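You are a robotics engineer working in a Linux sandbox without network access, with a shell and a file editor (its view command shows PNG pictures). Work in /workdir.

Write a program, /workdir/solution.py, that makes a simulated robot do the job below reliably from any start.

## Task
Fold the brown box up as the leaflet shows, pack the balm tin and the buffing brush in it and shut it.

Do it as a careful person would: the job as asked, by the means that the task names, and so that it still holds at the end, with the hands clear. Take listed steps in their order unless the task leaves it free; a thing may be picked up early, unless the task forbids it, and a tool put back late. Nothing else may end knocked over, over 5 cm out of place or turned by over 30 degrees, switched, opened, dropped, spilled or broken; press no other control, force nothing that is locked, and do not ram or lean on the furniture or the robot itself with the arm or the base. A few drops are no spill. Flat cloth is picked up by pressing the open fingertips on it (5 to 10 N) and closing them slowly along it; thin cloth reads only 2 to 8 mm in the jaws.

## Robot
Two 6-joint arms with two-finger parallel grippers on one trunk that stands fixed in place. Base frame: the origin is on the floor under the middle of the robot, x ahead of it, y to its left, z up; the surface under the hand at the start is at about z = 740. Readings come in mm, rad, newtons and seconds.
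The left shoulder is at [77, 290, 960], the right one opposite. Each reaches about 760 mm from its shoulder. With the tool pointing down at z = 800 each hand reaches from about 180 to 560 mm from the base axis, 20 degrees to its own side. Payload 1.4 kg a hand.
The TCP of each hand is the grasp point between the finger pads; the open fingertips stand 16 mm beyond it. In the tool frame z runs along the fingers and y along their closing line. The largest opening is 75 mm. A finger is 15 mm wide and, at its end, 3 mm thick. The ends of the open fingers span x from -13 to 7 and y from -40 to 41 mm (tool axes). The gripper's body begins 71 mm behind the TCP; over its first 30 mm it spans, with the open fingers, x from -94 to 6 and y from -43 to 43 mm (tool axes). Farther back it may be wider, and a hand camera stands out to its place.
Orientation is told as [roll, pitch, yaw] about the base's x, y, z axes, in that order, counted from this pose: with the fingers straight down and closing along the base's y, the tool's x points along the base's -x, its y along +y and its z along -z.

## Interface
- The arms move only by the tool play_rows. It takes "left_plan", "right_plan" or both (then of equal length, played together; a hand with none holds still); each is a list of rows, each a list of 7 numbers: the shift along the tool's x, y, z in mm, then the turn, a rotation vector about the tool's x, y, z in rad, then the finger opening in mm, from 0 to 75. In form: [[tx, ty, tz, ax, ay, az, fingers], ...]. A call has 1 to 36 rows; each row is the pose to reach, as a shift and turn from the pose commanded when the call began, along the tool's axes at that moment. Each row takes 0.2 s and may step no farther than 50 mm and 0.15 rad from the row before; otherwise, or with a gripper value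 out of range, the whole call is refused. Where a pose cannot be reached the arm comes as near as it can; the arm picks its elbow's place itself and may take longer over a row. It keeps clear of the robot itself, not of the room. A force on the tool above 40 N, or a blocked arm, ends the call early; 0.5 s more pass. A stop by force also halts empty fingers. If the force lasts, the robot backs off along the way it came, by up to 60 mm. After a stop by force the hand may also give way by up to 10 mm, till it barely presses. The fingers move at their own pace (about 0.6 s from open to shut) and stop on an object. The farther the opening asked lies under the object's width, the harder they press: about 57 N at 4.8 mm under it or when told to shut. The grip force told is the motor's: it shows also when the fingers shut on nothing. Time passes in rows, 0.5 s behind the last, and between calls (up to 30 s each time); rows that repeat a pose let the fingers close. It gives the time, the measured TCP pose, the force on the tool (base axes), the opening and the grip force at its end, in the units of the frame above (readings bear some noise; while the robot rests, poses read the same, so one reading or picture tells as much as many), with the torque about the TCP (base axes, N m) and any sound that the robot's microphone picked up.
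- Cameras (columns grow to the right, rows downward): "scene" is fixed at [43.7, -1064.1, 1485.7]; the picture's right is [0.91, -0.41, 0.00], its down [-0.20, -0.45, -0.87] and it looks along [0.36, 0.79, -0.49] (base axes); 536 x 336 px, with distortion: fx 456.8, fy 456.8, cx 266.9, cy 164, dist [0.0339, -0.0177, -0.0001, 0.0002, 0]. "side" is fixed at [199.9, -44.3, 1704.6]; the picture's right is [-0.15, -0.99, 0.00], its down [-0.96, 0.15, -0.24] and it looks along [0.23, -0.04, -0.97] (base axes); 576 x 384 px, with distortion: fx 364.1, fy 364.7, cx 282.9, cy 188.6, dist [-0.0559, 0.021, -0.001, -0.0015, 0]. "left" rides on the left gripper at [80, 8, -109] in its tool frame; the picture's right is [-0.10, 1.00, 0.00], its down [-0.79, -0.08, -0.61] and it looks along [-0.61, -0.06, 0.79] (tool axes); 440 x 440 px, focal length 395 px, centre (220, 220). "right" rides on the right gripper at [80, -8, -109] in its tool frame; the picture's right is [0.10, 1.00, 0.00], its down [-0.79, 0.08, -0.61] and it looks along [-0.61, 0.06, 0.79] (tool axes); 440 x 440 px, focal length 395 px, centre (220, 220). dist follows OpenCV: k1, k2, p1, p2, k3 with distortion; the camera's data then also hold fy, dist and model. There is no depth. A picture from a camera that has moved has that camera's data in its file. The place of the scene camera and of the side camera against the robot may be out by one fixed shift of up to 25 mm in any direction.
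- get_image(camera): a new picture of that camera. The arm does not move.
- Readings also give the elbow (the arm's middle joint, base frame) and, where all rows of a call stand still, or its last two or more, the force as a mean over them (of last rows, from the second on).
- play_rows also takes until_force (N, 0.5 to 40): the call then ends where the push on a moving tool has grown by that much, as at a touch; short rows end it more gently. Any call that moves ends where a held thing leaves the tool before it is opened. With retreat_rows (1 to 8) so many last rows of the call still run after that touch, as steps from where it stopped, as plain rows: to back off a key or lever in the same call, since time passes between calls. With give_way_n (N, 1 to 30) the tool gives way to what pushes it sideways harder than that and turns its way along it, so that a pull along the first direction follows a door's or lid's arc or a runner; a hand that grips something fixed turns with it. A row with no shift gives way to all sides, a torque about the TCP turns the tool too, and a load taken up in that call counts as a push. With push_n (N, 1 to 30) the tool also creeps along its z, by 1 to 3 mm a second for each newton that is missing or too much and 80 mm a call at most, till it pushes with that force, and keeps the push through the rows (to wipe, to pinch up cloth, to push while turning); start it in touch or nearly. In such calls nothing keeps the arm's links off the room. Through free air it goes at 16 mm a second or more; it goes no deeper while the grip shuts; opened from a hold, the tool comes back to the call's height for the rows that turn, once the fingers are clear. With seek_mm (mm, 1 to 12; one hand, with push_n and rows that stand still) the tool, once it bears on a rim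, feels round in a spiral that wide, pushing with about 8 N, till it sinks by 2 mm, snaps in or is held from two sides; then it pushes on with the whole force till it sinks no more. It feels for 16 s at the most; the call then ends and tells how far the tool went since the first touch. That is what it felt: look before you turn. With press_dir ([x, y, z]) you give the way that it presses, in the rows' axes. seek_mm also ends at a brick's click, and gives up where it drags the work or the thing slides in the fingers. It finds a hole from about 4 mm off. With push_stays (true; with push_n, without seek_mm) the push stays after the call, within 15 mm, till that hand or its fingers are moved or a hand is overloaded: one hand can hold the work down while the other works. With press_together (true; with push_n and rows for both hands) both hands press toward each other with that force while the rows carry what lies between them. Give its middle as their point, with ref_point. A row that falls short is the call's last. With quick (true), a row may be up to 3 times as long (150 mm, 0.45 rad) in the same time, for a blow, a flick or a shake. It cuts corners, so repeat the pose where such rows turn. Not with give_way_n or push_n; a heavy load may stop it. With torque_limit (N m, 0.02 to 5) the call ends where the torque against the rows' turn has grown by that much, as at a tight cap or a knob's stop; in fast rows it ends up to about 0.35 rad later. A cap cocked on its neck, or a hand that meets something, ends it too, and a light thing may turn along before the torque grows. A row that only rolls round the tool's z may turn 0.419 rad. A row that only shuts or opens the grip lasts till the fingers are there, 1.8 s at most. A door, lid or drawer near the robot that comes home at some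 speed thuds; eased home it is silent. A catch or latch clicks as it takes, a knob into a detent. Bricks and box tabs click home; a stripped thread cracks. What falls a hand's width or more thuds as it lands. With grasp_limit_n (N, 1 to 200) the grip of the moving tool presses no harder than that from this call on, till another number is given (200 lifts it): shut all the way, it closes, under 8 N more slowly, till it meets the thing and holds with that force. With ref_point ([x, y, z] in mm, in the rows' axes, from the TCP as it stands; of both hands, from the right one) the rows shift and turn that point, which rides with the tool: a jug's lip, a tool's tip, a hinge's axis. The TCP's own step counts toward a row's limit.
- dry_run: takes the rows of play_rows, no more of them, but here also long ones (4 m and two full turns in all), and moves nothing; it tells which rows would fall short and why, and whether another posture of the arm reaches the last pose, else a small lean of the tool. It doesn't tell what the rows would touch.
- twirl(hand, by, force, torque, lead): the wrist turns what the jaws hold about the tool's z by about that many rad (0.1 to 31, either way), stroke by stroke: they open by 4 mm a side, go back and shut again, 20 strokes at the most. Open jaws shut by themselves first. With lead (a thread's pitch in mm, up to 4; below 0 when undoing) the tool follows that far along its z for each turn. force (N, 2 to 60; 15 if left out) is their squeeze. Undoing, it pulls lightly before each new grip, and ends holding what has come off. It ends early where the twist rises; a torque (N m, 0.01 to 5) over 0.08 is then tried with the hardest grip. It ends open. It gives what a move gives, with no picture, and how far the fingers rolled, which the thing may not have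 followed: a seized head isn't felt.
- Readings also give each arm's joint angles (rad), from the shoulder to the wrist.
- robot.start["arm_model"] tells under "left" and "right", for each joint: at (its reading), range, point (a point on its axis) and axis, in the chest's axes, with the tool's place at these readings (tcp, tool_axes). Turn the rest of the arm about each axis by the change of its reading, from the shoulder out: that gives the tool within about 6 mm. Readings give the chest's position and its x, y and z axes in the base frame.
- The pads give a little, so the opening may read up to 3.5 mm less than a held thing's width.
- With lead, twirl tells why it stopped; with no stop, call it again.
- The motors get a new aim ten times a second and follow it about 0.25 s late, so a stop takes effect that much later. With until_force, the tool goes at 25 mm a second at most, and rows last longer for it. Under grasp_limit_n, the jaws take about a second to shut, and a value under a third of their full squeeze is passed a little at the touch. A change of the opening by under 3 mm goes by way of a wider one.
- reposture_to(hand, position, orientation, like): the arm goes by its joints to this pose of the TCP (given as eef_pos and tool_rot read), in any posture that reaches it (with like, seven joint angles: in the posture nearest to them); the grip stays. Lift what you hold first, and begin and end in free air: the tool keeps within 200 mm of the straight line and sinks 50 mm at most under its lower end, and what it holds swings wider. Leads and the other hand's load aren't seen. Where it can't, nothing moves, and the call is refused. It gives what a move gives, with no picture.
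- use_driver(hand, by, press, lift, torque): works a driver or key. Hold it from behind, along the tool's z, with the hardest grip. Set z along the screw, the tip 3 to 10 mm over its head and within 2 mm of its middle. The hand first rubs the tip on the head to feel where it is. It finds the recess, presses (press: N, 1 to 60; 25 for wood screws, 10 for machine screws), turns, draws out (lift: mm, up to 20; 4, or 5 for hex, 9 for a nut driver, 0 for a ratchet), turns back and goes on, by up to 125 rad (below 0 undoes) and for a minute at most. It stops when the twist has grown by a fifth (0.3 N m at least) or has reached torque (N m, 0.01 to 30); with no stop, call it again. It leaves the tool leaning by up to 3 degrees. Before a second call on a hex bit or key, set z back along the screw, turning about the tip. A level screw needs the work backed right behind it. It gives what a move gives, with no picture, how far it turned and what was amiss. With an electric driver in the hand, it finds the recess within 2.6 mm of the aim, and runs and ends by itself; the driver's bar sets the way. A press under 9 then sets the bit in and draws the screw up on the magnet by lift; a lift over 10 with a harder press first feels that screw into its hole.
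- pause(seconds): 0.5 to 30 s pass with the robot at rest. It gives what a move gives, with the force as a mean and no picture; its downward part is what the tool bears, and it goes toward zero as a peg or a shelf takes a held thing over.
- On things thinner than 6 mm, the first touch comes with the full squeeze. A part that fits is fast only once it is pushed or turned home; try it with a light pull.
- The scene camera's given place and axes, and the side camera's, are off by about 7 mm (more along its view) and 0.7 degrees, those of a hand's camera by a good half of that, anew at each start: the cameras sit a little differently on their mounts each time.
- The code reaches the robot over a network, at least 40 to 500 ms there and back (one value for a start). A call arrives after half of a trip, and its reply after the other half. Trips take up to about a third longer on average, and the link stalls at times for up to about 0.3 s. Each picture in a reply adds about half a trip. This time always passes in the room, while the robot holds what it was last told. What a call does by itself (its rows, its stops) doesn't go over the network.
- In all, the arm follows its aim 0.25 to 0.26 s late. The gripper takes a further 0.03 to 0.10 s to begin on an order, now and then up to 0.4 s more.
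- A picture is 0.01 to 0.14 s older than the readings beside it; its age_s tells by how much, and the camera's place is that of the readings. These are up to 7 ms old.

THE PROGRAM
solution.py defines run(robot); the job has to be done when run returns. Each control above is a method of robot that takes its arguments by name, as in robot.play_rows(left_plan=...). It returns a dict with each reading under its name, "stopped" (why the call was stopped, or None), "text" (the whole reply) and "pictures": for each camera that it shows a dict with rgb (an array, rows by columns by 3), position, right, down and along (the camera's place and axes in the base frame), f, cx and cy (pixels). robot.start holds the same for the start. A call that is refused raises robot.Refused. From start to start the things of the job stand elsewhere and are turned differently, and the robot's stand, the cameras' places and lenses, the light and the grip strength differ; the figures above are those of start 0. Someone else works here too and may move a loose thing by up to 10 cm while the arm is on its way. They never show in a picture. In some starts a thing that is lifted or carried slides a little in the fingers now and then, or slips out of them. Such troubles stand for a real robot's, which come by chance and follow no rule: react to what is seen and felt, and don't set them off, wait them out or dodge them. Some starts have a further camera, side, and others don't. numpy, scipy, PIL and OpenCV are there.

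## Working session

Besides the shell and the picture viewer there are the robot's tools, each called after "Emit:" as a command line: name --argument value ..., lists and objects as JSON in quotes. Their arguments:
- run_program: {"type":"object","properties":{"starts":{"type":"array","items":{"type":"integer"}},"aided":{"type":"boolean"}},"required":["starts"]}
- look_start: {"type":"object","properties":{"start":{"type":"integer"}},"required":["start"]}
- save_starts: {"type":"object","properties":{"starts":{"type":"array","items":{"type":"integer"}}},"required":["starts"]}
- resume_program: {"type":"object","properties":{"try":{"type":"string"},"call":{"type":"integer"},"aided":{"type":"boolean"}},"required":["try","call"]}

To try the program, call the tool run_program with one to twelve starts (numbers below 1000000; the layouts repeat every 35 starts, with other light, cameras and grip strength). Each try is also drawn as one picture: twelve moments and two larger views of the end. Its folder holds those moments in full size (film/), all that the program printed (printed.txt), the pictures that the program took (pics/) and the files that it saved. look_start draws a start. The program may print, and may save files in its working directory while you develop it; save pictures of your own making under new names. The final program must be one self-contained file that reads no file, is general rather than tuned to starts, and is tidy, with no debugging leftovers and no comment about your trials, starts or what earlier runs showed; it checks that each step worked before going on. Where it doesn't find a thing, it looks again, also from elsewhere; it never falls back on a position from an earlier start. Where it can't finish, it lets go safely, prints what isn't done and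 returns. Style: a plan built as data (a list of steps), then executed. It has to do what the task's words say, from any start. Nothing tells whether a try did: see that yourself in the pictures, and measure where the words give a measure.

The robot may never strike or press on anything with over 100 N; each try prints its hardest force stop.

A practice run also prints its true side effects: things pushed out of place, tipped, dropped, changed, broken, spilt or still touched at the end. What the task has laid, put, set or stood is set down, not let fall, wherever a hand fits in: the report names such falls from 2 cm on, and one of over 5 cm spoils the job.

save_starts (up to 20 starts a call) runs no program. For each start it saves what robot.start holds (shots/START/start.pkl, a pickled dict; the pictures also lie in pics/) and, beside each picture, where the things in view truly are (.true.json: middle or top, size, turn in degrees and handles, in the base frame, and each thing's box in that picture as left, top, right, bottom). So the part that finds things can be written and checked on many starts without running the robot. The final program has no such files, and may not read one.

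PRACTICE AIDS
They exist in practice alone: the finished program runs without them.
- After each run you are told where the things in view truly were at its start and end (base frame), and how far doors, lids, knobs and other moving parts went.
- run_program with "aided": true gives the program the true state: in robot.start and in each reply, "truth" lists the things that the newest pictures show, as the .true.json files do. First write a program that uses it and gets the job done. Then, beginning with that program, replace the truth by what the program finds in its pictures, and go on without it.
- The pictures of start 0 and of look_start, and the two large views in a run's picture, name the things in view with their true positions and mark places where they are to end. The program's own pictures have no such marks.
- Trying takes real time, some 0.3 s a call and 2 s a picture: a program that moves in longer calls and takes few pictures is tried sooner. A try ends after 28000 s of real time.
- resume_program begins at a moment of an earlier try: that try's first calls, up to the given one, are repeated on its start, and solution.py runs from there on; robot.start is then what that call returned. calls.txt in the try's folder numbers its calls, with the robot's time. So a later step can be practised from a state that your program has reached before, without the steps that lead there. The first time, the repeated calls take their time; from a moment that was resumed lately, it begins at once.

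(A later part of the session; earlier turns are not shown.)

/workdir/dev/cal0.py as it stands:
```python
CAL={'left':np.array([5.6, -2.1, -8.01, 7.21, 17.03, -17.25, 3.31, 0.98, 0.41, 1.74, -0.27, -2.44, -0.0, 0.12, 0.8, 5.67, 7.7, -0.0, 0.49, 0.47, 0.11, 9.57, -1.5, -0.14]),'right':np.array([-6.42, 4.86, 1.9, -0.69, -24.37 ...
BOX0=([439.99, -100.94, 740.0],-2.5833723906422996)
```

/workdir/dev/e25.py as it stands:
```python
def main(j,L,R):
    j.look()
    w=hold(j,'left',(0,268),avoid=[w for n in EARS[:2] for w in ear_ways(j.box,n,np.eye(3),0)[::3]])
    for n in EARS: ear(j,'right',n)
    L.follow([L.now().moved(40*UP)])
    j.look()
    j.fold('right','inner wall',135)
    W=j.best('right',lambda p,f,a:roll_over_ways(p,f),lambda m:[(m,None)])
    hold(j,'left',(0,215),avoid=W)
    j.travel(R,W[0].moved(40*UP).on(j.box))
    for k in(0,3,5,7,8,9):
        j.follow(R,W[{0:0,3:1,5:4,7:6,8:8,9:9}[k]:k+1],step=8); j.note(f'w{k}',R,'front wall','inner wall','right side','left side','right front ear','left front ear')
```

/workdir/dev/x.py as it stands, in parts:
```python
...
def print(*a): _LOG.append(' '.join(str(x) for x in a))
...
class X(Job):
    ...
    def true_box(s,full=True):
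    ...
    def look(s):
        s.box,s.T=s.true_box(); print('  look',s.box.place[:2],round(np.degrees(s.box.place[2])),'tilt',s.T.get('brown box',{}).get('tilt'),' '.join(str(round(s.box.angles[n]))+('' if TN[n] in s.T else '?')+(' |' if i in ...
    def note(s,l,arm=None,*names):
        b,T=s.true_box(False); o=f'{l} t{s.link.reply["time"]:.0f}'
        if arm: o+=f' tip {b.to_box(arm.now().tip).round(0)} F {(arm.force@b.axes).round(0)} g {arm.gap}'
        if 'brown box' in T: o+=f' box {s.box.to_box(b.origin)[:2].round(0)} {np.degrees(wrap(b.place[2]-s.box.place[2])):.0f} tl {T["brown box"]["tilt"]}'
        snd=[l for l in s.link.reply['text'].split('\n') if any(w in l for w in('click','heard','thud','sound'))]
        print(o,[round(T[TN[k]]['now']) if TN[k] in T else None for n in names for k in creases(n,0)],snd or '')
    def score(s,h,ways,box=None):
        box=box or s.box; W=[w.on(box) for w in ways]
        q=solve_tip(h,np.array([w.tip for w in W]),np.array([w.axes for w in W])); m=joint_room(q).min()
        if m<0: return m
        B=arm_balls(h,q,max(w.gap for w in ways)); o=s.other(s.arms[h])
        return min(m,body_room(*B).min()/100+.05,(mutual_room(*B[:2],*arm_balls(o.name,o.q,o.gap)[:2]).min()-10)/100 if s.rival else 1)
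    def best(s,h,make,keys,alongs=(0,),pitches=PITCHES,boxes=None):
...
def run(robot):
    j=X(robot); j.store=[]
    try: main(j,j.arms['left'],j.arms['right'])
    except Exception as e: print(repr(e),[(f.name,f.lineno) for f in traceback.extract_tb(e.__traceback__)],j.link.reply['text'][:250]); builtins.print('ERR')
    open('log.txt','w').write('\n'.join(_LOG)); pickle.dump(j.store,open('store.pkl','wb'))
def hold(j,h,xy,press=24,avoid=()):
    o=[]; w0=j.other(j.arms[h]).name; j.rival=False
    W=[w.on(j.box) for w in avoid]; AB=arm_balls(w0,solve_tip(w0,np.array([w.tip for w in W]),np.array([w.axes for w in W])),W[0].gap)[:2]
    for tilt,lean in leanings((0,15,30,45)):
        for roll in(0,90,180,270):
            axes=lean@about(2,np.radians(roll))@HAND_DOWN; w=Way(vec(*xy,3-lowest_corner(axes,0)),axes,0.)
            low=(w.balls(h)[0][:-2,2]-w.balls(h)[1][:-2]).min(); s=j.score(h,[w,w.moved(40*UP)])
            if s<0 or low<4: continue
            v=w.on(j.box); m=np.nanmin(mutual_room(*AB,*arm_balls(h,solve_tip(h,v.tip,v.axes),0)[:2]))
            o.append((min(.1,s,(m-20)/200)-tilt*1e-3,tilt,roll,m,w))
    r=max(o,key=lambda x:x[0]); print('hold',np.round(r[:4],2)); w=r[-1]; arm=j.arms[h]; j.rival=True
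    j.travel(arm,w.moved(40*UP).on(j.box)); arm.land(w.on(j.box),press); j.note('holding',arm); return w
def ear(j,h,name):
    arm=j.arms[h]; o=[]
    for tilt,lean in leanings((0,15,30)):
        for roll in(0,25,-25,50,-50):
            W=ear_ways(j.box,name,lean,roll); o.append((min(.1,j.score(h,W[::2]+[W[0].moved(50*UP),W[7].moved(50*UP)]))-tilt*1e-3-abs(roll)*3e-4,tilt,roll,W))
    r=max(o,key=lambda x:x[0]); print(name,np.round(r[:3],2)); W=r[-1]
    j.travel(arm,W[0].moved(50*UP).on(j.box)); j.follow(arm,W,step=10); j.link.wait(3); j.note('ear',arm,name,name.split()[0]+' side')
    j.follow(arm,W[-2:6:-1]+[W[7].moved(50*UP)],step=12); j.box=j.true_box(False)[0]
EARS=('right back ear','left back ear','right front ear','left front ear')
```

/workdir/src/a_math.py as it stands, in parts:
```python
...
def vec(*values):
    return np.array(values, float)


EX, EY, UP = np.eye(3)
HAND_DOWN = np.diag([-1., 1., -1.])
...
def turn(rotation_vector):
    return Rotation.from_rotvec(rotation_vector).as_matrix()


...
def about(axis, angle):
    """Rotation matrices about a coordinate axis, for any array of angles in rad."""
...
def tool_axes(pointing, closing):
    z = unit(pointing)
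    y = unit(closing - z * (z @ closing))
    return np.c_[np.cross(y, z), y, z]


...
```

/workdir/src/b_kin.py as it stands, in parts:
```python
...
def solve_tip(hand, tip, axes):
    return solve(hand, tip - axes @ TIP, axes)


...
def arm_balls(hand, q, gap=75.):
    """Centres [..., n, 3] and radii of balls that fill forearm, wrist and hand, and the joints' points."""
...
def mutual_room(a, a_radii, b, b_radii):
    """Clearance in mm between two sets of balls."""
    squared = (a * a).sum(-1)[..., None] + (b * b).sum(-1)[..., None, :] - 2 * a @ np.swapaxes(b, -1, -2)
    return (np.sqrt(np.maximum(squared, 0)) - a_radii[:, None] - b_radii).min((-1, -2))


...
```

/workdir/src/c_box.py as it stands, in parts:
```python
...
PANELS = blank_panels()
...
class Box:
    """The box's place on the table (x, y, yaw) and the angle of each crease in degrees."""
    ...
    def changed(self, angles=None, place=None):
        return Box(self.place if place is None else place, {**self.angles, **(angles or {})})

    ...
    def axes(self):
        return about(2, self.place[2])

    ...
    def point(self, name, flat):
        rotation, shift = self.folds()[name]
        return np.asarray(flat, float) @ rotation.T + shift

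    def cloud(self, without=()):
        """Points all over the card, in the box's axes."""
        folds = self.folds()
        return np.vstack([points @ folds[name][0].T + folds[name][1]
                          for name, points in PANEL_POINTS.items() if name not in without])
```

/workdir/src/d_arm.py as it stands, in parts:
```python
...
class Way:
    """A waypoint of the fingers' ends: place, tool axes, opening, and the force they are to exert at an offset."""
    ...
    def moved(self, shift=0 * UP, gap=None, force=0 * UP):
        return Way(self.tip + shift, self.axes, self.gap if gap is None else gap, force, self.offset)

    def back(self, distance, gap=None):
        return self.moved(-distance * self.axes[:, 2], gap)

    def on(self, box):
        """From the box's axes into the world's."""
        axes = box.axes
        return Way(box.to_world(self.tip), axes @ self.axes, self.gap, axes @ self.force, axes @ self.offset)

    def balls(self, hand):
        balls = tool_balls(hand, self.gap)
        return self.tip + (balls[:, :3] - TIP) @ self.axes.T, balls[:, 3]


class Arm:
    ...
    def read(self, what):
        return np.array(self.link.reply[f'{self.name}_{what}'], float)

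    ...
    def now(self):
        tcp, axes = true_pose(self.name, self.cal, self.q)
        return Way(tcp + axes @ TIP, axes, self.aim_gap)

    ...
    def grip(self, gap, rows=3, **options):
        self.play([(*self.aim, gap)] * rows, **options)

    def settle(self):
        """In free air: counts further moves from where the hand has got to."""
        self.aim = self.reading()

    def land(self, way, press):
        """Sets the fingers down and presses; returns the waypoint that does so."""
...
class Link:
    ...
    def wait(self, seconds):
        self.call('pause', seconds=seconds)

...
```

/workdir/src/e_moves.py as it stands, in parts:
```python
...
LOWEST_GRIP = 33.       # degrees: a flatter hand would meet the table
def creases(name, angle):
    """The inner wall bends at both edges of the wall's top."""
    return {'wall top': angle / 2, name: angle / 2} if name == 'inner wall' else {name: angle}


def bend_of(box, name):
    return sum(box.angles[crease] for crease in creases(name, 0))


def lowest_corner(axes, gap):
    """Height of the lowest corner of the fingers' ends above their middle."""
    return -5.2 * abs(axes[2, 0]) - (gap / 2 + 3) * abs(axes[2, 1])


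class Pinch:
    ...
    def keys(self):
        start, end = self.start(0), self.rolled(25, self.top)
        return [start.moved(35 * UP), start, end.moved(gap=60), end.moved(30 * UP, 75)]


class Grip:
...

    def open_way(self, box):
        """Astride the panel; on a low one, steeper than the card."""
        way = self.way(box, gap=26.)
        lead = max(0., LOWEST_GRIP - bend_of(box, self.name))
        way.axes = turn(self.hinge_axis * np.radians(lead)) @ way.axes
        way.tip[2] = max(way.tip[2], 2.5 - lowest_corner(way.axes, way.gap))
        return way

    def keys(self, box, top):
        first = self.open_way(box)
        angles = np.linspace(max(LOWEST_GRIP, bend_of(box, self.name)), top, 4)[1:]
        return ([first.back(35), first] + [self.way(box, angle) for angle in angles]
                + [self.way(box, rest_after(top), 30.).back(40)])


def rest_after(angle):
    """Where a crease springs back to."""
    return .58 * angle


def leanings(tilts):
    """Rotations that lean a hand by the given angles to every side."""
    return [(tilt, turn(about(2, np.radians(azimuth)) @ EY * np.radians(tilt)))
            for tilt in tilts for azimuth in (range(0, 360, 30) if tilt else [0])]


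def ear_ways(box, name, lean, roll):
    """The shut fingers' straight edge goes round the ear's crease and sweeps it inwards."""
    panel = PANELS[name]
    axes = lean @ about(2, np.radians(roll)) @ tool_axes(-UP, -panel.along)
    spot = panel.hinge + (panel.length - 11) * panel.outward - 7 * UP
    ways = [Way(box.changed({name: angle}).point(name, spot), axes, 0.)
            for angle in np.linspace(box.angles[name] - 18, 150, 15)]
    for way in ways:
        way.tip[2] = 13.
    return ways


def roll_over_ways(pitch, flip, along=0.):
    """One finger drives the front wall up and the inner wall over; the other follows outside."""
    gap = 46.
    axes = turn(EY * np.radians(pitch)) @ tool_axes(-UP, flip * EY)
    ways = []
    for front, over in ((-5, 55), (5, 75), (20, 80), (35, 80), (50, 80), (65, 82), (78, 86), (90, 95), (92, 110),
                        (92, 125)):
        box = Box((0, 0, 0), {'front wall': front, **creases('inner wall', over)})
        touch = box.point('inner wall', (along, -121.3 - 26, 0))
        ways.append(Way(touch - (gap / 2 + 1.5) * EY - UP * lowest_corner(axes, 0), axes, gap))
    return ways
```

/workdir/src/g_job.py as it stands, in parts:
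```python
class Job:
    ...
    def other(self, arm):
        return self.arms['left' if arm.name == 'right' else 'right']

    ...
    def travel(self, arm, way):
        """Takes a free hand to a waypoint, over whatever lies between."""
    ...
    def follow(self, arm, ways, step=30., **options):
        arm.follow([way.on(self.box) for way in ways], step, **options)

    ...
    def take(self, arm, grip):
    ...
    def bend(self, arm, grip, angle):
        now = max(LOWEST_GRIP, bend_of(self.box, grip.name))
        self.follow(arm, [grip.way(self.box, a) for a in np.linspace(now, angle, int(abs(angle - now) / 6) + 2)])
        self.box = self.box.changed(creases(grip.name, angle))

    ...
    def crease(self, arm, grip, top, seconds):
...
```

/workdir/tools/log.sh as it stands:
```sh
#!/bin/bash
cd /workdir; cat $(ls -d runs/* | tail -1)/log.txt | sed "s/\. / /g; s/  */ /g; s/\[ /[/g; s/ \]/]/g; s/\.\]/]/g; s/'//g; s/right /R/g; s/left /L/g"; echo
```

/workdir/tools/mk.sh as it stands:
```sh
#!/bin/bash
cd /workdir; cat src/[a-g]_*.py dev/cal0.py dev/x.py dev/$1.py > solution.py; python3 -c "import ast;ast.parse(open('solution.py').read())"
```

Emit:
resume_program --try "027_start0" --call 88 --aided true

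```text
start 0: the program ran to its end; ended at 305 s after 70 calls; force stops 0; side effects: kit box lid is still touched; picture: runs/029_start0/film.png
truly, at the start (base frame, mm): brown box middle [440.0, -101.0, 741.0], turned -148.0 degrees; balm tin middle [366.0, 123.0, 752.0], turned 37.0 degrees; brown box inside top [441.0, -103.0, 743.0], turned -148.0 degrees; buffing brush middle [637.0, 54.0, 754.0], turned 19.0 degrees; brown box right side middle [344.0, -161.0, 741.0], turned to 0.0 degrees (shut 90.0, open 0.0); brown box right front ear middle [294.0, -81.0, 741.0], turned to -0.0 degrees (shut 90.0, open 0.0); brown box inner wall middle [364.0, 19.0, 741.0], turned to 0.0 degrees (shut 90.0, open 0.0); brown box wall top middle [377.0, -1.0, 741.0], turned to -0.0 degrees (shut 90.0, open 0.0); brown box right back ear middle [394.0, -240.0, 741.0], turned to 0.0 degrees (shut 90.0, open 0.0); brown box front wall middle [391.0, -22.0, 741.0], turned to -0.0 degrees (shut 90.0, open 0.0); brown box left front ear middle [485.0, 39.0, 741.0], turned to -0.0 degrees (shut 90.0, open 0.0); brown box back wall middle [490.0, -180.0, 741.0], turned to -0.0 degrees (shut 90.0, open 0.0); brown box right lid wing middle [450.0, -312.0, 741.0], turned to 0.0 degrees (shut 90.0, open 0.0); brown box lid middle [536.0, -255.0, 741.0], turned to 0.0 degrees (shut 90.0, open 0.0); brown box left side middle [536.0, -41.0, 741.0], turned to 0.0 degrees (shut 90.0, open 0.0); brown box left back ear middle [585.0, -120.0, 741.0], turned to 0.0 degrees (shut 90.0, open 0.0)
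truly, at the end (base frame, mm): brown box middle [361.0, -249.0, 742.0], turned -25.0 degrees; balm tin middle [366.0, 123.0, 752.0], turned 37.0 degrees; brown box inside top [361.0, -247.0, 743.0], turned -25.0 degrees; buffing brush middle [637.0, 54.0, 754.0], turned 19.0 degrees; brown box lid middle [438.0, -85.0, 741.0], turned to 0.0 degrees (shut 90.0, open 0.0); brown box lid flap middle [473.0, -9.0, 741.0], turned to 0.2 degrees (shut 90.0, open 0.0); brown box front wall middle [321.0, -333.0, 742.0], turned to -0.1 degrees (shut 90.0, open 0.0); brown box wall top middle [310.0, -356.0, 742.0], turned to -0.8 degrees (shut 90.0, open 0.0); brown box inner wall middle [302.0, -374.0, 754.0], turned to 36.2 degrees (shut 90.0, open 0.0); brown box left front ear middle [271.0, -284.0, 765.0], turned to 86.7 degrees (shut 90.0, open 0.0); brown box right front ear middle [409.0, -376.0, 763.0], turned to 15.1 degrees (shut 90.0, open 0.0); brown box right lid wing middle [532.0, -126.0, 742.0], turned to 0.6 degrees (shut 90.0, open 0.0); brown box left lid wing middle [346.0, -38.0, 742.0], turned to 0.3 degrees (shut 90.0, open 0.0); brown box right side middle [455.0, -293.0, 759.0], turned to 54.7 degrees (shut 90.0, open 0.0); brown box back wall middle [400.0, -164.0, 741.0], turned to 0.0 degrees (shut 90.0, open 0.0); brown box left side middle [276.0, -209.0, 763.0], turned to 85.8 degrees (shut 90.0, open 0.0)
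truly, parts that move: brown box right side turns from 90 (shut) to 0 (open) degrees: 0 at the start, 0 to 101.8 on the way, 54.7 at the end; brown box right front ear turns from 90 (shut) to 0 (open) degrees: -0 at the start, -11.8 to 31 on the way, 15.1 at the end; brown box inner wall turns from 90 (shut) to 0 (open) degrees: 0 at the start, 0 to 80.9 on the way, 36.2 at the end; brown box wall top turns from 90 (shut) to 0 (open) degrees: -0 at the start, -0.8 to 7.8 on the way, -0.8 at the end; brown box right back ear turns from 90 (shut) to 0 (open) degrees: 0 at the start, -12.1 to 13.1 on the way, 12.1 at the end; brown box front wall turns from 90 (shut) to 0 (open) degrees: -0 at the start, -0.7 to 12.9 on the way, -0.1 at the end; brown box left front ear turns from 90 (shut) to 0 (open) degrees: -0 at the start, -12.7 to 152.8 on the way, 86.7 at the end; brown box back wall turns from 90 (shut) to 0 (open) degrees: -0 at the start, -1.1 to 0.2 on the way, 0 at the end
```

```bash
cd /workdir; tools/log.sh; tail -1 $(ls -d runs/* | tail -1)/calls.txt
```

```text
 look [422 -300] -11 tilt 0 87 88 | -12 -13 -12 -13 | 1 0 0 | 0 0 | 0? 0 0?
hold [0.07 30 0 54.11]
holding t163 tip [-3 267 -4] F [2 1 26] g 0.3 box [0 0] 0 tl 0 [] 
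Rback ear [0.1 0 0]
ear t174 tip [93 60 15] F [-3 -1 2] g 0.0 box [-37 -6] -7 tl 0 [12, 101] 
Lback ear [0.1 0 0]
ear t188 tip [-66 40 9] F [1 3 -2] g 0.0 box [0 0] 0 tl 0 [150, 82] 
Rfront ear [0.1 0 0]
ear t208 tip [93 -34 12] F [-2 -2 2] g 0.0 box [-21 6] -4 tl 0 [11, 102] 
Lfront ear [0.07 15 25]
ear t225 tip [-71 -37 12] F [2 -1 -2] g 0.0 box [0 0] 0 tl 0 [153, 86] 
 look [354 -280] -25 tilt 0 87? 86 | 10 87 12? 85 | 0 1 1 | 0 0 | 1 0 0
best R[0.1 0 -1 0]
closed t245 tip [-4 -127 -2] F [1 -7 28] g 69.8 box [0 0] 0 tl 0 [1, 1] 
rolled t250 tip [-1 -119 17] F [4 1 24] g 52.3 box [0 1] 0 tl 0 [8, 59] 
held t253 tip [1 -135 14] F [1 -4 14] g 37.0 box [-0 15] -1 tl 0 [2, 46] 
 look [361 -260] -26 tilt 0 70 86 | 10 87 12? 85? | 0 0 26 | 0 0 | 1 0 0
best R[0.09 10 1 -20]
taken t266 tip [23 -147 17] F [4 -3 0] g 2.4 box [-0 1] 0 tl 0 [2, 29] 
top t279 tip [22 -119 41] F [2 0 12] g 10.8 box [-15 14] 6 tl 0 [7, 81] 
 look [361 -249] -25 tilt 0 55 86? | 15 87 12 85? | 1 1 46 | 0 0 | 1 0 0
best R[0.1 0 1 0]
hold [0.1 0 90 124.33]
holding t294 tip [-4 218 -5] F [-2 1 28] g 0.3 box [0 0] 0 tl 0 [] 
w0 t297 tip [6 -167 20] F [-1 0 4] g 46.1 box [0 0] 0 tl 0 [0, -1, 37, None, None, 15, 87] 
w3 t300 tip [9 -127 54] F [2 -1 -2] g 46.1 box [0 0] 0 tl 0 [0, -1, 36, None, None, 15, 87] 
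w5 t302 tip [10 -94 61] F [-3 -1 -0] g 46.1 box [0 0] 0 tl 0 [0, -1, 36, 55, 86, 15, 87] 
w7 t303 tip [7 -70 45] F [-3 -1 1] g 46.1 box [0 0] 0 tl 0 [0, -1, 36, 55, 86, 15, 87] 
w8 t304 tip [9 -69 37] F [-0 -1 2] g 46.1 box [0 0] 0 tl 0 [0, -1, 36, 55, 86, 15, 87] 
w9 t305 tip [10 -71 31] F [-0 -0 2] g 46.1 box [0 0] 0 tl 0 [0, -1, 36, 55, 86, 15, 87] 
158 305.3 s play_rows
```

```bash
cd /workdir; python3 - <<'EOF'
s=open('/workdir/src/e_moves.py').read()
a=s.index('def ear_ways'); b=s.index('def roll_over_ways')
s=s[:a]+'''def ear_ways(box, name, lean, last_roll):
    """The shut fingers' straight edge goes round the ear's crease, low down, and sweeps it inwards."""
    panel = PANELS[name]
    inward = -PANELS[panel.parent].outward
    sense = np.cross(panel.outward, inward)
    spot = panel.hinge + (panel.length - 11) * panel.outward - 7 * UP
    ways = []
    for angle in np.linspace(box.angles[name] - 15, 150, 15):
        spin = turn(sense * np.radians(np.interp(angle, (15, 130), (0, last_roll))))
        tip = box.changed({name: angle}).point(name, spot)
        ways.append(Way(vec(*tip[:2], 14), lean @ spin @ tool_axes(-UP, np.cross(inward, UP)), 0.))
    return ways


'''+s[b:]
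open('/workdir/src/e_moves.py','w').write(s)
for f in('a_math','b_kin','c_box','d_arm','e_moves'): exec(open(f'/workdir/src/{f}.py').read())
for n in('right front ear','left back ear'):
    W=ear_ways(Box((0,0,0),{'right side':90,'left side':90}),n,np.eye(3),90); print(n,W[0].axes[:,0],W[-1].axes[:,0].round(1),W[0].tip,W[-1].tip)
s=open('/workdir/dev/x.py').read()
s=s.replace("for roll in(0,25,-25,50,-50):","for roll in(100,80,60):").replace("-abs(roll)*3e-4","+roll*1e-4")
open('/workdir/dev/x.py','w').write(s)
EOF
sed -i 's/np.eye(3),0)\[::3\]/np.eye(3),80)[::3]/' dev/e25.py; tools/mk.sh e25
```

```text
right front ear [-1.  0.  0.] [-0.  1.  0.] [ 110.03774734 -110.13789178   14.        ] [ 62.68782217 -32.09584413  14.        ]
left back ear [1. 0. 0.] [ 0. -1.  0.] [-108.74365211  105.30826265   14.        ] [-65.18782217  36.42597115  14.        ]
```

Emit:
resume_program --try "027_start0" --call 88 --aided true

```text
start 0: the program ran to its end; ended at 188 s after 15 calls; force stops 0; side effects: kit box flap is still touched; picture: runs/030_start0/film.png
truly, at the start (base frame, mm): brown box middle [440.0, -101.0, 741.0], turned -148.0 degrees; balm tin middle [366.0, 123.0, 752.0], turned 37.0 degrees; brown box inside top [441.0, -103.0, 743.0], turned -148.0 degrees; buffing brush middle [637.0, 54.0, 754.0], turned 19.0 degrees; brown box right side middle [344.0, -161.0, 741.0], turned to 0.0 degrees (shut 90.0, open 0.0); brown box right front ear middle [294.0, -81.0, 741.0], turned to -0.0 degrees (shut 90.0, open 0.0); brown box inner wall middle [364.0, 19.0, 741.0], turned to 0.0 degrees (shut 90.0, open 0.0); brown box wall top middle [377.0, -1.0, 741.0], turned to -0.0 degrees (shut 90.0, open 0.0); brown box right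 back ear middle [394.0, -240.0, 741.0], turned to 0.0 degrees (shut 90.0, open 0.0); brown box front wall middle [391.0, -22.0, 741.0], turned to -0.0 degrees (shut 90.0, open 0.0); brown box left front ear middle [485.0, 39.0, 741.0], turned to -0.0 degrees (shut 90.0, open 0.0); brown box back wall middle [490.0, -180.0, 741.0], turned to -0.0 degrees (shut 90.0, open 0.0); brown box right lid wing middle [450.0, -312.0, 741.0], turned to 0.0 degrees (shut 90.0, open 0.0); brown box lid middle [536.0, -255.0, 741.0], turned to 0.0 degrees (shut 90.0, open 0.0); brown box left side middle [536.0, -41.0, 741.0], turned to 0.0 degrees (shut 90.0, open 0.0); brown box left back ear middle [585.0, -120.0, 741.0], turned to 0.0 degrees (shut 90.0, open 0.0)
truly, at the end (base frame, mm): brown box middle [417.0, -300.0, 742.0], turned -12.0 degrees; balm tin middle [366.0, 123.0, 752.0], turned 37.0 degrees; brown box inside top [417.0, -299.0, 743.0], turned -12.0 degrees; buffing brush middle [637.0, 54.0, 754.0], turned 19.0 degrees; brown box lid flap middle [472.0, -41.0, 741.0], turned to -0.1 degrees (shut 90.0, open 0.0); brown box left back ear middle [340.0, -190.0, 763.0], turned to -13.0 degrees (shut 90.0, open 0.0); brown box left lid wing middle [354.0, -99.0, 742.0], turned to 0.3 degrees (shut 90.0, open 0.0); brown box lid middle [455.0, -123.0, 741.0], turned to 0.8 degrees (shut 90.0, open 0.0); brown box left side middle [326.0, -281.0, 763.0], turned to 87.6 degrees (shut 90.0, open 0.0); brown box back wall middle [436.0, -209.0, 742.0], turned to -1.1 degrees (shut 90.0, open 0.0); brown box right lid wing middle [556.0, -142.0, 742.0], turned to 0.6 degrees (shut 90.0, open 0.0); brown box right back ear middle [501.0, -245.0, 766.0], turned to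 80.9 degrees (shut 90.0, open 0.0); brown box left front ear middle [301.0, -372.0, 763.0], turned to -12.7 degrees (shut 90.0, open 0.0); brown box front wall middle [397.0, -392.0, 742.0], turned to 1.1 degrees (shut 90.0, open 0.0); brown box right side middle [509.0, -320.0, 763.0], turned to 82.8 degrees (shut 90.0, open 0.0); brown box wall top middle [392.0, -416.0, 742.0], turned to 0.0 degrees (shut 90.0, open 0.0)
truly, parts that move: brown box right side turns from 90 (shut) to 0 (open) degrees: 0 at the start, 0 to 86.7 on the way, 82.8 at the end; brown box right front ear turns from 90 (shut) to 0 (open) degrees: -0 at the start, -11.8 to -0 on the way, -11.7 at the end; brown box inner wall turns from 90 (shut) to 0 (open) degrees: 0 at the start, 0 to 0 on the way, -0 at the end; brown box wall top turns from 90 (shut) to 0 (open) degrees: -0 at the start, -0 to -0 on the way, 0 at the end; brown box right back ear turns from 90 (shut) to 0 (open) degrees: 0 at the start, -12.1 to 142 on the way, 80.9 at the end; brown box front wall turns from 90 (shut) to 0 (open) degrees: -0 at the start, -0 to 1.1 on the way, 1.1 at the end; brown box left front ear turns from 90 (shut) to 0 (open) degrees: -0 at the start, -12.7 to -0 on the way, -12.7 at the end; brown box back wall turns from 90 (shut) to 0 (open) degrees: -0 at the start, -1.1 to -0 on the way, -1.1 at the end
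ERR
```

```bash
cd /workdir; tools/log.sh; tail -1 $(ls -d runs/* | tail -1)/calls.txt
```

```text
 look [422 -300] -11 tilt 0 87 88 | -12 -13 -12 -13 | 1 0 0 | 0 0 | 0? 0 0?
hold [0.08 15 0 61.88]
holding t163 tip [-5 269 -4] F [1 1 28] g 0.3 box [0 0] 0 tl 0 [] 
Rback ear [0.1 15 100]
ear t176 tip [62 37 13] F [-1 1 -2] g 0.0 box [-5 -1] -1 tl 0 [142, 83] 
Lback ear [-0.02 30 100]
Trouble(the Rarm stopped: out of reach) [(run, 774), (main, 801), (ear, 795), (follow, 661), (follow, 432), (play, 420)] time: 188.3
left_eef_pos: [468.4, -35.6, 754.1]
left_tool_rot: [-0.269, -0.092, -0.154]
left_contact_force: [1.0, 2.0, 27.7]
left_torque: [-0.02, 0.04, 0.01]
left_finger_gap: 0.3
left_grip_force: 43.6
left_joint angles: [0.588, 1.264, 0.0, 0.745, 0.9
103 188.3 s play_rows
```

```bash
cd /workdir; python3 - <<'EOF'
s=open('/workdir/src/e_moves.py').read()
a=s.index('def ear_ways'); b=s.index('def roll_over_ways')
s=s[:a]+s[b:]
s=s.replace('''def rest_after(angle):
    """Where a crease springs back to."""
    return .58 * angle
''','''class EarGrip(Grip):
    """The fingers come down on an ear's upper edge."""

    def __init__(self, name, pitch, flip, along):
        super().__init__(name, 0, flip, 0)
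        panel = PANELS[name]
        upward = PANELS[panel.parent].outward
        self.spot = panel.hinge + (28 + along) * panel.outward + 4 * upward
        self.level = turn(UP * np.radians(pitch)) @ tool_axes(-upward, flip * UP)

    def lowest(self, box):
        return box.angles[self.name]


def rest_after(angle):
    """Where a crease springs back to."""
    return .67 * angle - 12
''')
s=s.replace('''    def open_way(self, box):
        """Astride the panel; on a low one, steeper than the card."""
        way = self.way(box, gap=26.)
        lead = max(0., LOWEST_GRIP - bend_of(box, self.name))
''','''    def lowest(self, box):
        return max(LOWEST_GRIP, bend_of(box, self.name))

    def open_way(self, box):
        """Astride the panel; on a low one, steeper than the card."""
        way = self.way(box, gap=26.)
        lead = self.lowest(box) - bend_of(box, self.name)
''').replace("np.linspace(max(LOWEST_GRIP, bend_of(box, self.name)), top, 4)[1:]","np.linspace(self.lowest(box), top, 4)[1:]")
open('/workdir/src/e_moves.py','w').write(s)
s=open('/workdir/src/g_job.py').read()
s=s.replace("now = max(LOWEST_GRIP, bend_of(self.box, grip.name))","now = grip.lowest(self.box)")
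open('/workdir/src/g_job.py','w').write(s)
s=open('/workdir/dev/x.py').read()
a=s.index('def ear(j'); b=s.index('EARS=')
s=s[:a]+'''def ear(j,h,name,top=145):
    g=j.best(h,lambda *v:EarGrip(name,*v),lambda m:[(m.keys(j.box,top),None)],(0,),(0,10,-10))
    j.take(j.arms[h],g); j.crease(j.arms[h],g,top,3); j.box=j.true_box(False)[0]; j.note('ear',None,name,PANELS[name].parent)
'''+s[b:]
s=s.replace("j.link.reply['text'][:250]","[l for l in j.link.reply['text'].split('\\n') if 'short' in l]")
open('/workdir/dev/x.py','w').write(s)
s=open('/workdir/dev/e25.py').read()
s=s.replace("avoid=[w for n in EARS[:2] for w in ear_ways(j.box,n,np.eye(3),80)[::3]]","avoid=[w for n in EARS[:2] for f in(1,-1) for w in EarGrip(n,0,f,0).keys(j.box,145)]")
open('/workdir/dev/e25.py','w').write(s)
EOF
tools/mk.sh e25
```

```text
(no output)
```

Emit:
resume_program --try "027_start0" --call 88 --aided true

```text
start 0: the program ran to its end; ended at 339 s after 90 calls; force stops 0; side effects: kit box lid is still touched; picture: runs/031_start0/film.png
truly, at the start (base frame, mm): brown box middle [440.0, -101.0, 741.0], turned -148.0 degrees; balm tin middle [366.0, 123.0, 752.0], turned 37.0 degrees; brown box inside top [441.0, -103.0, 743.0], turned -148.0 degrees; buffing brush middle [637.0, 54.0, 754.0], turned 19.0 degrees; brown box right side middle [344.0, -161.0, 741.0], turned to 0.0 degrees (shut 90.0, open 0.0); brown box right front ear middle [294.0, -81.0, 741.0], turned to -0.0 degrees (shut 90.0, open 0.0); brown box inner wall middle [364.0, 19.0, 741.0], turned to 0.0 degrees (shut 90.0, open 0.0); brown box wall top middle [377.0, -1.0, 741.0], turned to -0.0 degrees (shut 90.0, open 0.0); brown box right back ear middle [394.0, -240.0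, 741.0], turned to 0.0 degrees (shut 90.0, open 0.0); brown box front wall middle [391.0, -22.0, 741.0], turned to -0.0 degrees (shut 90.0, open 0.0); brown box left front ear middle [485.0, 39.0, 741.0], turned to -0.0 degrees (shut 90.0, open 0.0); brown box back wall middle [490.0, -180.0, 741.0], turned to -0.0 degrees (shut 90.0, open 0.0); brown box right lid wing middle [450.0, -312.0, 741.0], turned to 0.0 degrees (shut 90.0, open 0.0); brown box lid middle [536.0, -255.0, 741.0], turned to 0.0 degrees (shut 90.0, open 0.0); brown box left side middle [536.0, -41.0, 741.0], turned to 0.0 degrees (shut 90.0, open 0.0); brown box left back ear middle [585.0, -120.0, 741.0], turned to 0.0 degrees (shut 90.0, open 0.0)
truly, at the end (base frame, mm): brown box middle [437.0, -294.0, 742.0], turned -9.0 degrees; balm tin middle [366.0, 123.0, 752.0], turned 37.0 degrees; brown box inside top [437.0, -292.0, 743.0], turned -9.0 degrees; buffing brush middle [637.0, 54.0, 754.0], turned 19.0 degrees; brown box lid middle [466.0, -115.0, 741.0], turned to 0.1 degrees (shut 90.0, open 0.0); brown box lid flap middle [479.0, -32.0, 741.0], turned to 0.3 degrees (shut 90.0, open 0.0); brown box front wall middle [423.0, -386.0, 742.0], turned to -0.1 degrees (shut 90.0, open 0.0); brown box left front ear middle [361.0, -355.0, 764.0], turned to 81.5 degrees (shut 90.0, open 0.0); brown box inner wall middle [417.0, -420.0, 763.0], turned to 64.7 degrees (shut 90.0, open 0.0); brown box wall top middle [419.0, -410.0, 742.0], turned to 8.0 degrees (shut 90.0, open 0.0); brown box right front ear middle [492.0, -380.0, 765.0], turned to 72.0 degrees (shut 90.0, open 0.0); brown box left lid wing middle [364.0, -96.0, 742.0], turned to 0.3 degrees (shut 90.0, open 0.0);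 brown box left side middle [346.0, -279.0, 763.0], turned to 87.6 degrees (shut 90.0, open 0.0); brown box right lid wing middle [568.0, -128.0, 742.0], turned to 0.5 degrees (shut 90.0, open 0.0); brown box right side middle [529.0, -308.0, 763.0], turned to 85.4 degrees (shut 90.0, open 0.0); brown box back wall middle [452.0, -202.0, 742.0], turned to -0.1 degrees (shut 90.0, open 0.0)
truly, parts that move: brown box right side turns from 90 (shut) to 0 (open) degrees: 0 at the start, 0 to 86.7 on the way, 85.4 at the end; brown box right front ear turns from 90 (shut) to 0 (open) degrees: -0 at the start, -12.7 to 129.4 on the way, 72 at the end; brown box inner wall turns from 90 (shut) to 0 (open) degrees: 0 at the start, 0 to 111.8 on the way, 64.7 at the end; brown box wall top turns from 90 (shut) to 0 (open) degrees: -0 at the start, -0 to 18.6 on the way, 8 at the end; brown box right back ear turns from 90 (shut) to 0 (open) degrees: 0 at the start, -12.8 to 131.4 on the way, 74.6 at the end; brown box front wall turns from 90 (shut) to 0 (open) degrees: -0 at the start, -0.1 to 6.4 on the way, -0.1 at the end; brown box left front ear turns from 90 (shut) to 0 (open) degrees: -0 at the start, -13.1 to 143.5 on the way, 81.5 at the end; brown box back wall turns from 90 (shut) to 0 (open) degrees: -0 at the start, -0.6 to 4.6 on the way, -0.1 at the end
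```

```bash
cd /workdir; tools/log.sh; tail -1 $(ls -d runs/* | tail -1)/calls.txt
```

```text
 look [422 -300] -11 tilt 0 87 88 | -12 -13 -12 -13 | 1 0 0 | 0 0 | 0? 0 0?
hold [0.08 15 0 39.58]
holding t163 tip [-5 269 -4] F [1 1 28] g 0.3 box [0 0] 0 tl 0 [] 
best R[0.02 0 -1 0]
taken t173 tip [99 97 26] F [6 1 6] g 2.1 box [0 0] 0 tl 0 [-13] 
top t184 tip [71 49 28] F [-5 0 3] g 2.5 box [8 -1] 2 tl 0 [131] 
ear t189 box [0 0] 0 tl 0 [75, 86] 
best R[0.1 0 -1 0]
taken t197 tip [-99 95 26] F [-3 -2 2] g 1.9 box [0 0] 0 tl 0 [-14] 
top t207 tip [-74 45 27] F [3 1 0] g 1.9 box [0 0] 0 tl 0 [143] 
ear t213 box [0 0] 0 tl 0 [82, 88] 
best R[0.1 0 1 0]
taken t221 tip [99 -93 28] F [-3 0 4] g 1.8 box [0 0] 0 tl 0 [-13] 
top t231 tip [75 -54 30] F [5 -2 7] g 2.9 box [0 0] 0 tl 0 [129] 
ear t237 box [0 0] 0 tl 0 [74, 86] 
best R[0.1 0 1 0]
taken t245 tip [-98 -93 28] F [-2 -1 3] g 2.1 box [2 -1] 0 tl 0 [-13] 
top t255 tip [-77 -46 28] F [4 0 3] g 2.1 box [2 -1] 0 tl 0 [144] 
ear t261 box [0 0] 0 tl 0 [82, 88] 
 look [432 -303] -9 tilt 0 86 88 | 74 82 75? 82 | 1 0 0 | 0? 0 | 1 0 0
best R[0.1 0 -1 0]
closed t276 tip [-5 -128 -2] F [3 -0 29] g 69.1 box [-0 -5] 0 tl 0 [0, 0] 
rolled t283 tip [-3 -112 8] F [4 0 15] g 19.2 box [-0 1] 0 tl 0 [7, 14] 
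held t286 tip [-3 -104 2] F [3 0 12] g 0.0 box [0 0] 0 tl 0 [7, 14] 
 look [433 -294] -8 tilt 0 85 88 | 72 82 75? 82? | 0 7 14 | 0 0 | 0 0 0
best R[0.08 -20 1 0]
taken t299 tip [2 -147 20] F [-1 2 -1] g 1.9 box [-0 1] 0 tl 0 [10, 21] 
top t312 tip [3 -101 30] F [-2 -2 2] g 1.8 box [3 6] 0 tl 0 [18, 111] 
 look [437 -294] -9 tilt 0 85 88 | 72 82 75? 82? | 1 9 65 | 0 0 | 0 0 0
best R[0.1 0 1 0]
hold [0.08 15 270 133.43]
holding t327 tip [-4 222 -7] F [-2 -0 28] g 0.3 box [0 0] 0 tl 0 [] 
w0 t331 tip [-8 -164 22] F [-0 -0 2] g 45.7 box [0 0] 0 tl 0 [1, 9, 65, None, None, 72, 82] 
w3 t333 tip [-8 -135 55] F [1 -5 -2] g 45.5 box [-0 1] 0 tl 7 [6, 13, 90, None, None, 72, 82] 
w5 t335 tip [-6 -95 60] F [4 -1 -2] g 45.9 box [0 0] 0 tl 0 [0, 8, 65, 85, 88, 72, 82] 
w7 t337 tip [-6 -69 50] F [-2 -0 2] g 45.9 box [0 0] 0 tl 0 [0, 8, 65, 85, 88, 72, 82] 
w8 t338 tip [-8 -66 42] F [-0 -1 2] g 45.9 box [0 0] 0 tl 0 [0, 8, 65, 85, 88, 72, 82] 
w9 t339 tip [-9 -68 35] F [0 1 2] g 45.9 box [0 0] 0 tl 0 [0, 8, 65, 85, 88, 72, 82] 
178 338.7 s play_rows
```

```bash
cd /workdir; grep -n "" runs/031_start0/calls.txt | sed -n '150,160p' | cut -d: -f2-; python3 - <<'EOF'
s=open('/workdir/src/e_moves.py').read()
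a=s.index('def roll_over_ways')
s=s[:a]+'''def roll_over_ways(box, pitch, flip, along):
    """One finger scoops the front up and drives the inner wall over; the other then follows outside."""
    level = turn(EY * np.radians(pitch)) @ tool_axes(-UP, flip * EY)
    bend = bend_of(box, 'inner wall')
    ways = []
    for front, over, reach, tilt, gap in (
            (0, bend, 56, 45, 0), (0, bend, 34, 45, 0), (10, 30, 30, 45, 0), (25, 35, 28, 40, 0), (45, 38, 28, 30, 0),
            (65, 40, 28, 20, 0), (88, 42, 28, 10, 0), (92, 60, 28, 0, 0), (92, 80, 28, 0, 0), (92, 80, 28, 0, 46),
            (92, 100, 27, 0, 46), (92, 125, 26, 0, 46)):
        touch = box.changed({'front wall': front, **creases('inner wall', over)}).point(
            'inner wall', (along, -121.3 - reach, 0))
        axes = turn(EX * np.radians(tilt)) @ level
        tip = touch - (gap / 2 + 2) * EY - UP * lowest_corner(axes, 0)
        if front == 0:
            tip[2] = 2.5 - lowest_corner(axes, 0)
        ways.append(Way(tip, axes, gap))
    return ways


'''
open('/workdir/src/e_moves.py','w').write(s)
s=open('/workdir/dev/x.py').read()
a=s.index('def hold(j'); b=s.index('def ear(j')
s=s[:a]+'''def hold(j,h,spots,press=27,avoid=()):
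    o=[]; w0=j.other(j.arms[h]).name; j.rival=False; card=j.box.cloud(); card=card[card[:,2]>8]
    W=[w.on(j.box) for w in avoid]; AB=arm_balls(w0,solve_tip(w0,np.array([w.tip for w in W]),np.array([w.axes for w in W])),46)[:2]
    for xy in spots:
      for tilt,lean in leanings((0,15,30,40,50)):
        for roll in range(0,360,45):
            axes=lean@about(2,np.radians(roll))@HAND_DOWN; w=Way(vec(*xy,3-lowest_corner(axes,0)),axes,0.); B=w.balls(h)
            low=min((B[0][:-2,2]-B[1][:-2]).min(),mutual_room(*B,card,np.full(len(card),2.)))
            if low<4: continue
            s=j.score(h,[w,w.back(40)])
            if s<0: continue
            v=w.on(j.box); m=np.nanmin(mutual_room(*AB,*arm_balls(h,solve_tip(h,v.tip,v.axes),0)[:2]))
            o.append((min(.1,s,(m-15)/200)-tilt*1e-3,tilt,roll,m,low,*xy,w))
    r=max(o,key=lambda x:x[0]); print('hold',np.round(r[:-1],2)); w=r[-1]; arm=j.arms[h]; j.rival=True
    j.travel(arm,w.moved(50*UP).on(j.box)); arm.land(w.on(j.box),press); j.note('holding',arm); return w
'''+s[b:]
open('/workdir/dev/x.py','w').write(s)
EOF
cat > dev/e26.py <<'EOF'
def main(j,L,R):
    j.look()
    W=j.best('right',lambda p,f,a:roll_over_ways(j.box,p,f,a),lambda m:[(m,None)])
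    hold(j,'left',[(x,y) for x in(-45,-20,0,20) for y in(10,30)],avoid=W)
    j.look(); j.travel(R,W[0].moved(40*UP).on(j.box)); j.follow(R,[W[0].moved(6*UP)],step=10); R.settle()
    N=('front wall','inner wall','right side','left side','right front ear','left front ear')
    for k,w in enumerate(W):
        j.follow(R,[w],step=8); j.note(f'w{k}',R,*N)
EOF
tools/mk.sh e26
```

```text
150 288.6 s get_image
151 288.9 s get_image
152 289.1 s get_image
153 290.4 s pause
154 294.6 s play_rows
155 295.7 s play_rows
156 297.2 s play_rows
157 298.7 s play_rows
158 303.2 s play_rows
159 311.9 s pause
160 314.9 s play_rows
```

Emit:
resume_program --try "031_start0" --call 153 --aided true

```text
start 0: the program ran to its end; ended at 325 s after 28 calls; force stops 0; side effects: kit box is still touched; kit box inner is still touched; picture: runs/032_start0/film.png
truly, at the start (base frame, mm): brown box middle [440.0, -101.0, 741.0], turned -148.0 degrees; balm tin middle [366.0, 123.0, 752.0], turned 37.0 degrees; brown box inside top [441.0, -103.0, 743.0], turned -148.0 degrees; buffing brush middle [637.0, 54.0, 754.0], turned 19.0 degrees; brown box right side middle [344.0, -161.0, 741.0], turned to 0.0 degrees (shut 90.0, open 0.0); brown box right front ear middle [294.0, -81.0, 741.0], turned to -0.0 degrees (shut 90.0, open 0.0); brown box inner wall middle [364.0, 19.0, 741.0], turned to 0.0 degrees (shut 90.0, open 0.0); brown box wall top middle [377.0, -1.0, 741.0], turned to -0.0 degrees (shut 90.0, open 0.0); brown box right back ear middle [394.0, -240.0, 741.0], turned to 0.0 degrees (shut 90.0, open 0.0); brown box front wall middle [391.0, -22.0, 741.0], turned to -0.0 degrees (shut 90.0, open 0.0); brown box left front ear middle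 [485.0, 39.0, 741.0], turned to -0.0 degrees (shut 90.0, open 0.0); brown box back wall middle [490.0, -180.0, 741.0], turned to -0.0 degrees (shut 90.0, open 0.0); brown box right lid wing middle [450.0, -312.0, 741.0], turned to 0.0 degrees (shut 90.0, open 0.0); brown box lid middle [536.0, -255.0, 741.0], turned to 0.0 degrees (shut 90.0, open 0.0); brown box left side middle [536.0, -41.0, 741.0], turned to 0.0 degrees (shut 90.0, open 0.0); brown box left back ear middle [585.0, -120.0, 741.0], turned to 0.0 degrees (shut 90.0, open 0.0)
truly, at the end (base frame, mm): brown box middle [433.0, -296.0, 741.0], turned -8.0 degrees; balm tin middle [366.0, 123.0, 752.0], turned 37.0 degrees; brown box inside top [433.0, -294.0, 743.0], turned -8.0 degrees; buffing brush middle [637.0, 54.0, 754.0], turned 19.0 degrees; brown box wall top middle [423.0, -364.0, 787.0], turned to 41.3 degrees (shut 90.0, open 0.0); brown box inner wall middle [426.0, -343.0, 781.0], turned to 71.8 degrees (shut 90.0, open 0.0); brown box front wall middle [423.0, -367.0, 763.0], turned to 90.9 degrees (shut 90.0, open 0.0); brown box left back ear middle [374.0, -214.0, 765.0], turned to 78.4 degrees (shut 90.0, open 0.0); brown box left side middle [340.0, -283.0, 763.0], turned to 83.9 degrees (shut 90.0, open 0.0); brown box left front ear middle [357.0, -352.0, 766.0], turned to 93.6 degrees (shut 90.0, open 0.0); brown box back wall middle [446.0, -204.0, 741.0], turned to 0.2 degrees (shut 90.0, open 0.0); brown box right side middle [527.0, -310.0, 763.0], turned to 82.3 degrees (shut 90.0, open 0.0); brown box right back ear middle [514.0, -232.0, 766.0], turned to 74.7 degrees (shut 90.0, open 0.0); brown box lid middle [459.0, -117.0, 742.0], turned to -0.1 degrees (shut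 90.0, open 0.0); brown box left lid wing middle [357.0, -99.0, 742.0], turned to 0.2 degrees (shut 90.0, open 0.0); brown box right lid wing middle [561.0, -129.0, 742.0], turned to 0.5 degrees (shut 90.0, open 0.0)
truly, parts that move: brown box right side turns from 90 (shut) to 0 (open) degrees: 0 at the start, 0 to 86.7 on the way, 82.3 at the end; brown box right front ear turns from 90 (shut) to 0 (open) degrees: -0 at the start, -12.7 to 129.4 on the way, 94.5 at the end; brown box inner wall turns from 90 (shut) to 0 (open) degrees: 0 at the start, 0 to 71.8 on the way, 71.8 at the end; brown box wall top turns from 90 (shut) to 0 (open) degrees: -0 at the start, -0 to 43.2 on the way, 41.3 at the end; brown box right back ear turns from 90 (shut) to 0 (open) degrees: 0 at the start, -12.8 to 131.4 on the way, 74.7 at the end; brown box front wall turns from 90 (shut) to 0 (open) degrees: -0 at the start, -0.1 to 91.3 on the way, 90.9 at the end; brown box left front ear turns from 90 (shut) to 0 (open) degrees: -0 at the start, -13.1 to 143.5 on the way, 93.6 at the end; brown box back wall turns from 90 (shut) to 0 (open) degrees: -0 at the start, -0.6 to 0.2 on the way, 0.2 at the end
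```

```bash
cd /workdir; tools/log.sh; tail -1 $(ls -d runs/* | tail -1)/calls.txt
```

```text
 look [433 -294] -8 tilt 0 85 88 | 72 82 0? 0? | 0 7 14 | 0 0 | 0 0 0
best R[0.09 -10 1 0]
hold [0.07 30 45 45.28 6.95 -45 30]
holding t301 tip [-51 36 -14] F [-6 10 33] g 0.0 box [-1 -1] 0 tl 0 [] 
 look [433 -295] -8 tilt 0 85 88 | 72 82 75 78 | 0 7 14 | 0 0 | 0? 0 0?
w0 t310 tip [-0 -175 4] F [1 -2 -0] g 0.0 box [0 0] 0 tl 0 [0, 7, 14, 85, 88, 72, 82] 
w1 t311 tip [-0 -159 3] F [2 -7 2] g 0.0 box [0 -1] 0 tl 0 [0, 7, 14, 85, 88, 72, 82] 
w2 t313 tip [-1 -147 25] F [5 -5 -3] g 0.0 box [0 -1] 0 tl 0 [8, 11, 20, 85, 88, 72, 82] 
w3 t314 tip [-0 -134 44] F [4 -5 -2] g 0.0 box [0 -1] 0 tl 0 [19, 15, 25, 85, 88, 72, 82] 
w4 t315 tip [-0 -115 62] F [3 -5 -2] g 0.0 box [0 -1] 0 tl 0 [39, 16, 26, 81, 87, 75, 82] 
w5 t317 tip [0 -88 72] F [4 -4 0] g 0.0 box [0 -1] 0 tl 0 [62, 17, 28, 78, 85, 82, 85] 
w6 t319 tip [0 -55 72] F [4 -2 1] g 0.0 box [0 -1] 0 tl 0 [90, 16, 27, 78, 85, 91, 90] 
w7 t320 tip [0 -48 67] F [-2 -2 6] g 0.0 box [0 -1] 0 tl 0 [91, 22, 33, 78, 84, 94, 100] 
w8 t321 tip [0 -43 58] F [1 -1 7] g 0.0 box [0 -1] 0 tl 0 [91, 36, 38, 78, 84, 97, 100] 
w9 t322 tip [0 -57 56] F [-4 1 4] g 46.7 box [0 -1] 0 tl 0 [91, 40, 43, 80, 84, 96, 93] 
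w10 t324 tip [-0 -56 48] F [-1 2 6] g 46.7 box [0 -1] 0 tl 0 [91, 43, 51, 81, 84, 96, 94] 
w11 t325 tip [-0 -59 36] F [-1 1 7] g 46.7 box [0 -1] 0 tl 0 [91, 41, 71, 82, 84, 94, 94] 
181 324.6 s play_rows
```

```bash
cd /workdir; cat > dev/e27.py <<'EOF'
def main(j,L,R):
    j.box=j.true_box(False)[0]; R.aim_gap=46
    N=('front wall','inner wall','right side','left side','right front ear','left front ear')
    w=R.now(); axes=j.box.axes.T@w.axes
    for y,z,g in((-60,32,40),(-63,30,32),(-65,28,24),(-67,26,17),(-68,24,12),(-68,22,0),(-68,16,0)):
        j.follow(R,[Way(vec(0,y,z),axes,g)]*2,step=5); j.note(f'g{g}',R,*N); print(R.read('grip_force'))
    R.grip(40); j.note('open',R,*N); j.link.wait(5); j.note('wait',R,*N)
    R.follow([R.now().moved(60*UP)]); L.follow([L.now().moved(20*UP),L.now().moved(70*UP)]); j.look()
EOF
tools/mk.sh e27
```

```text
(no output)
```

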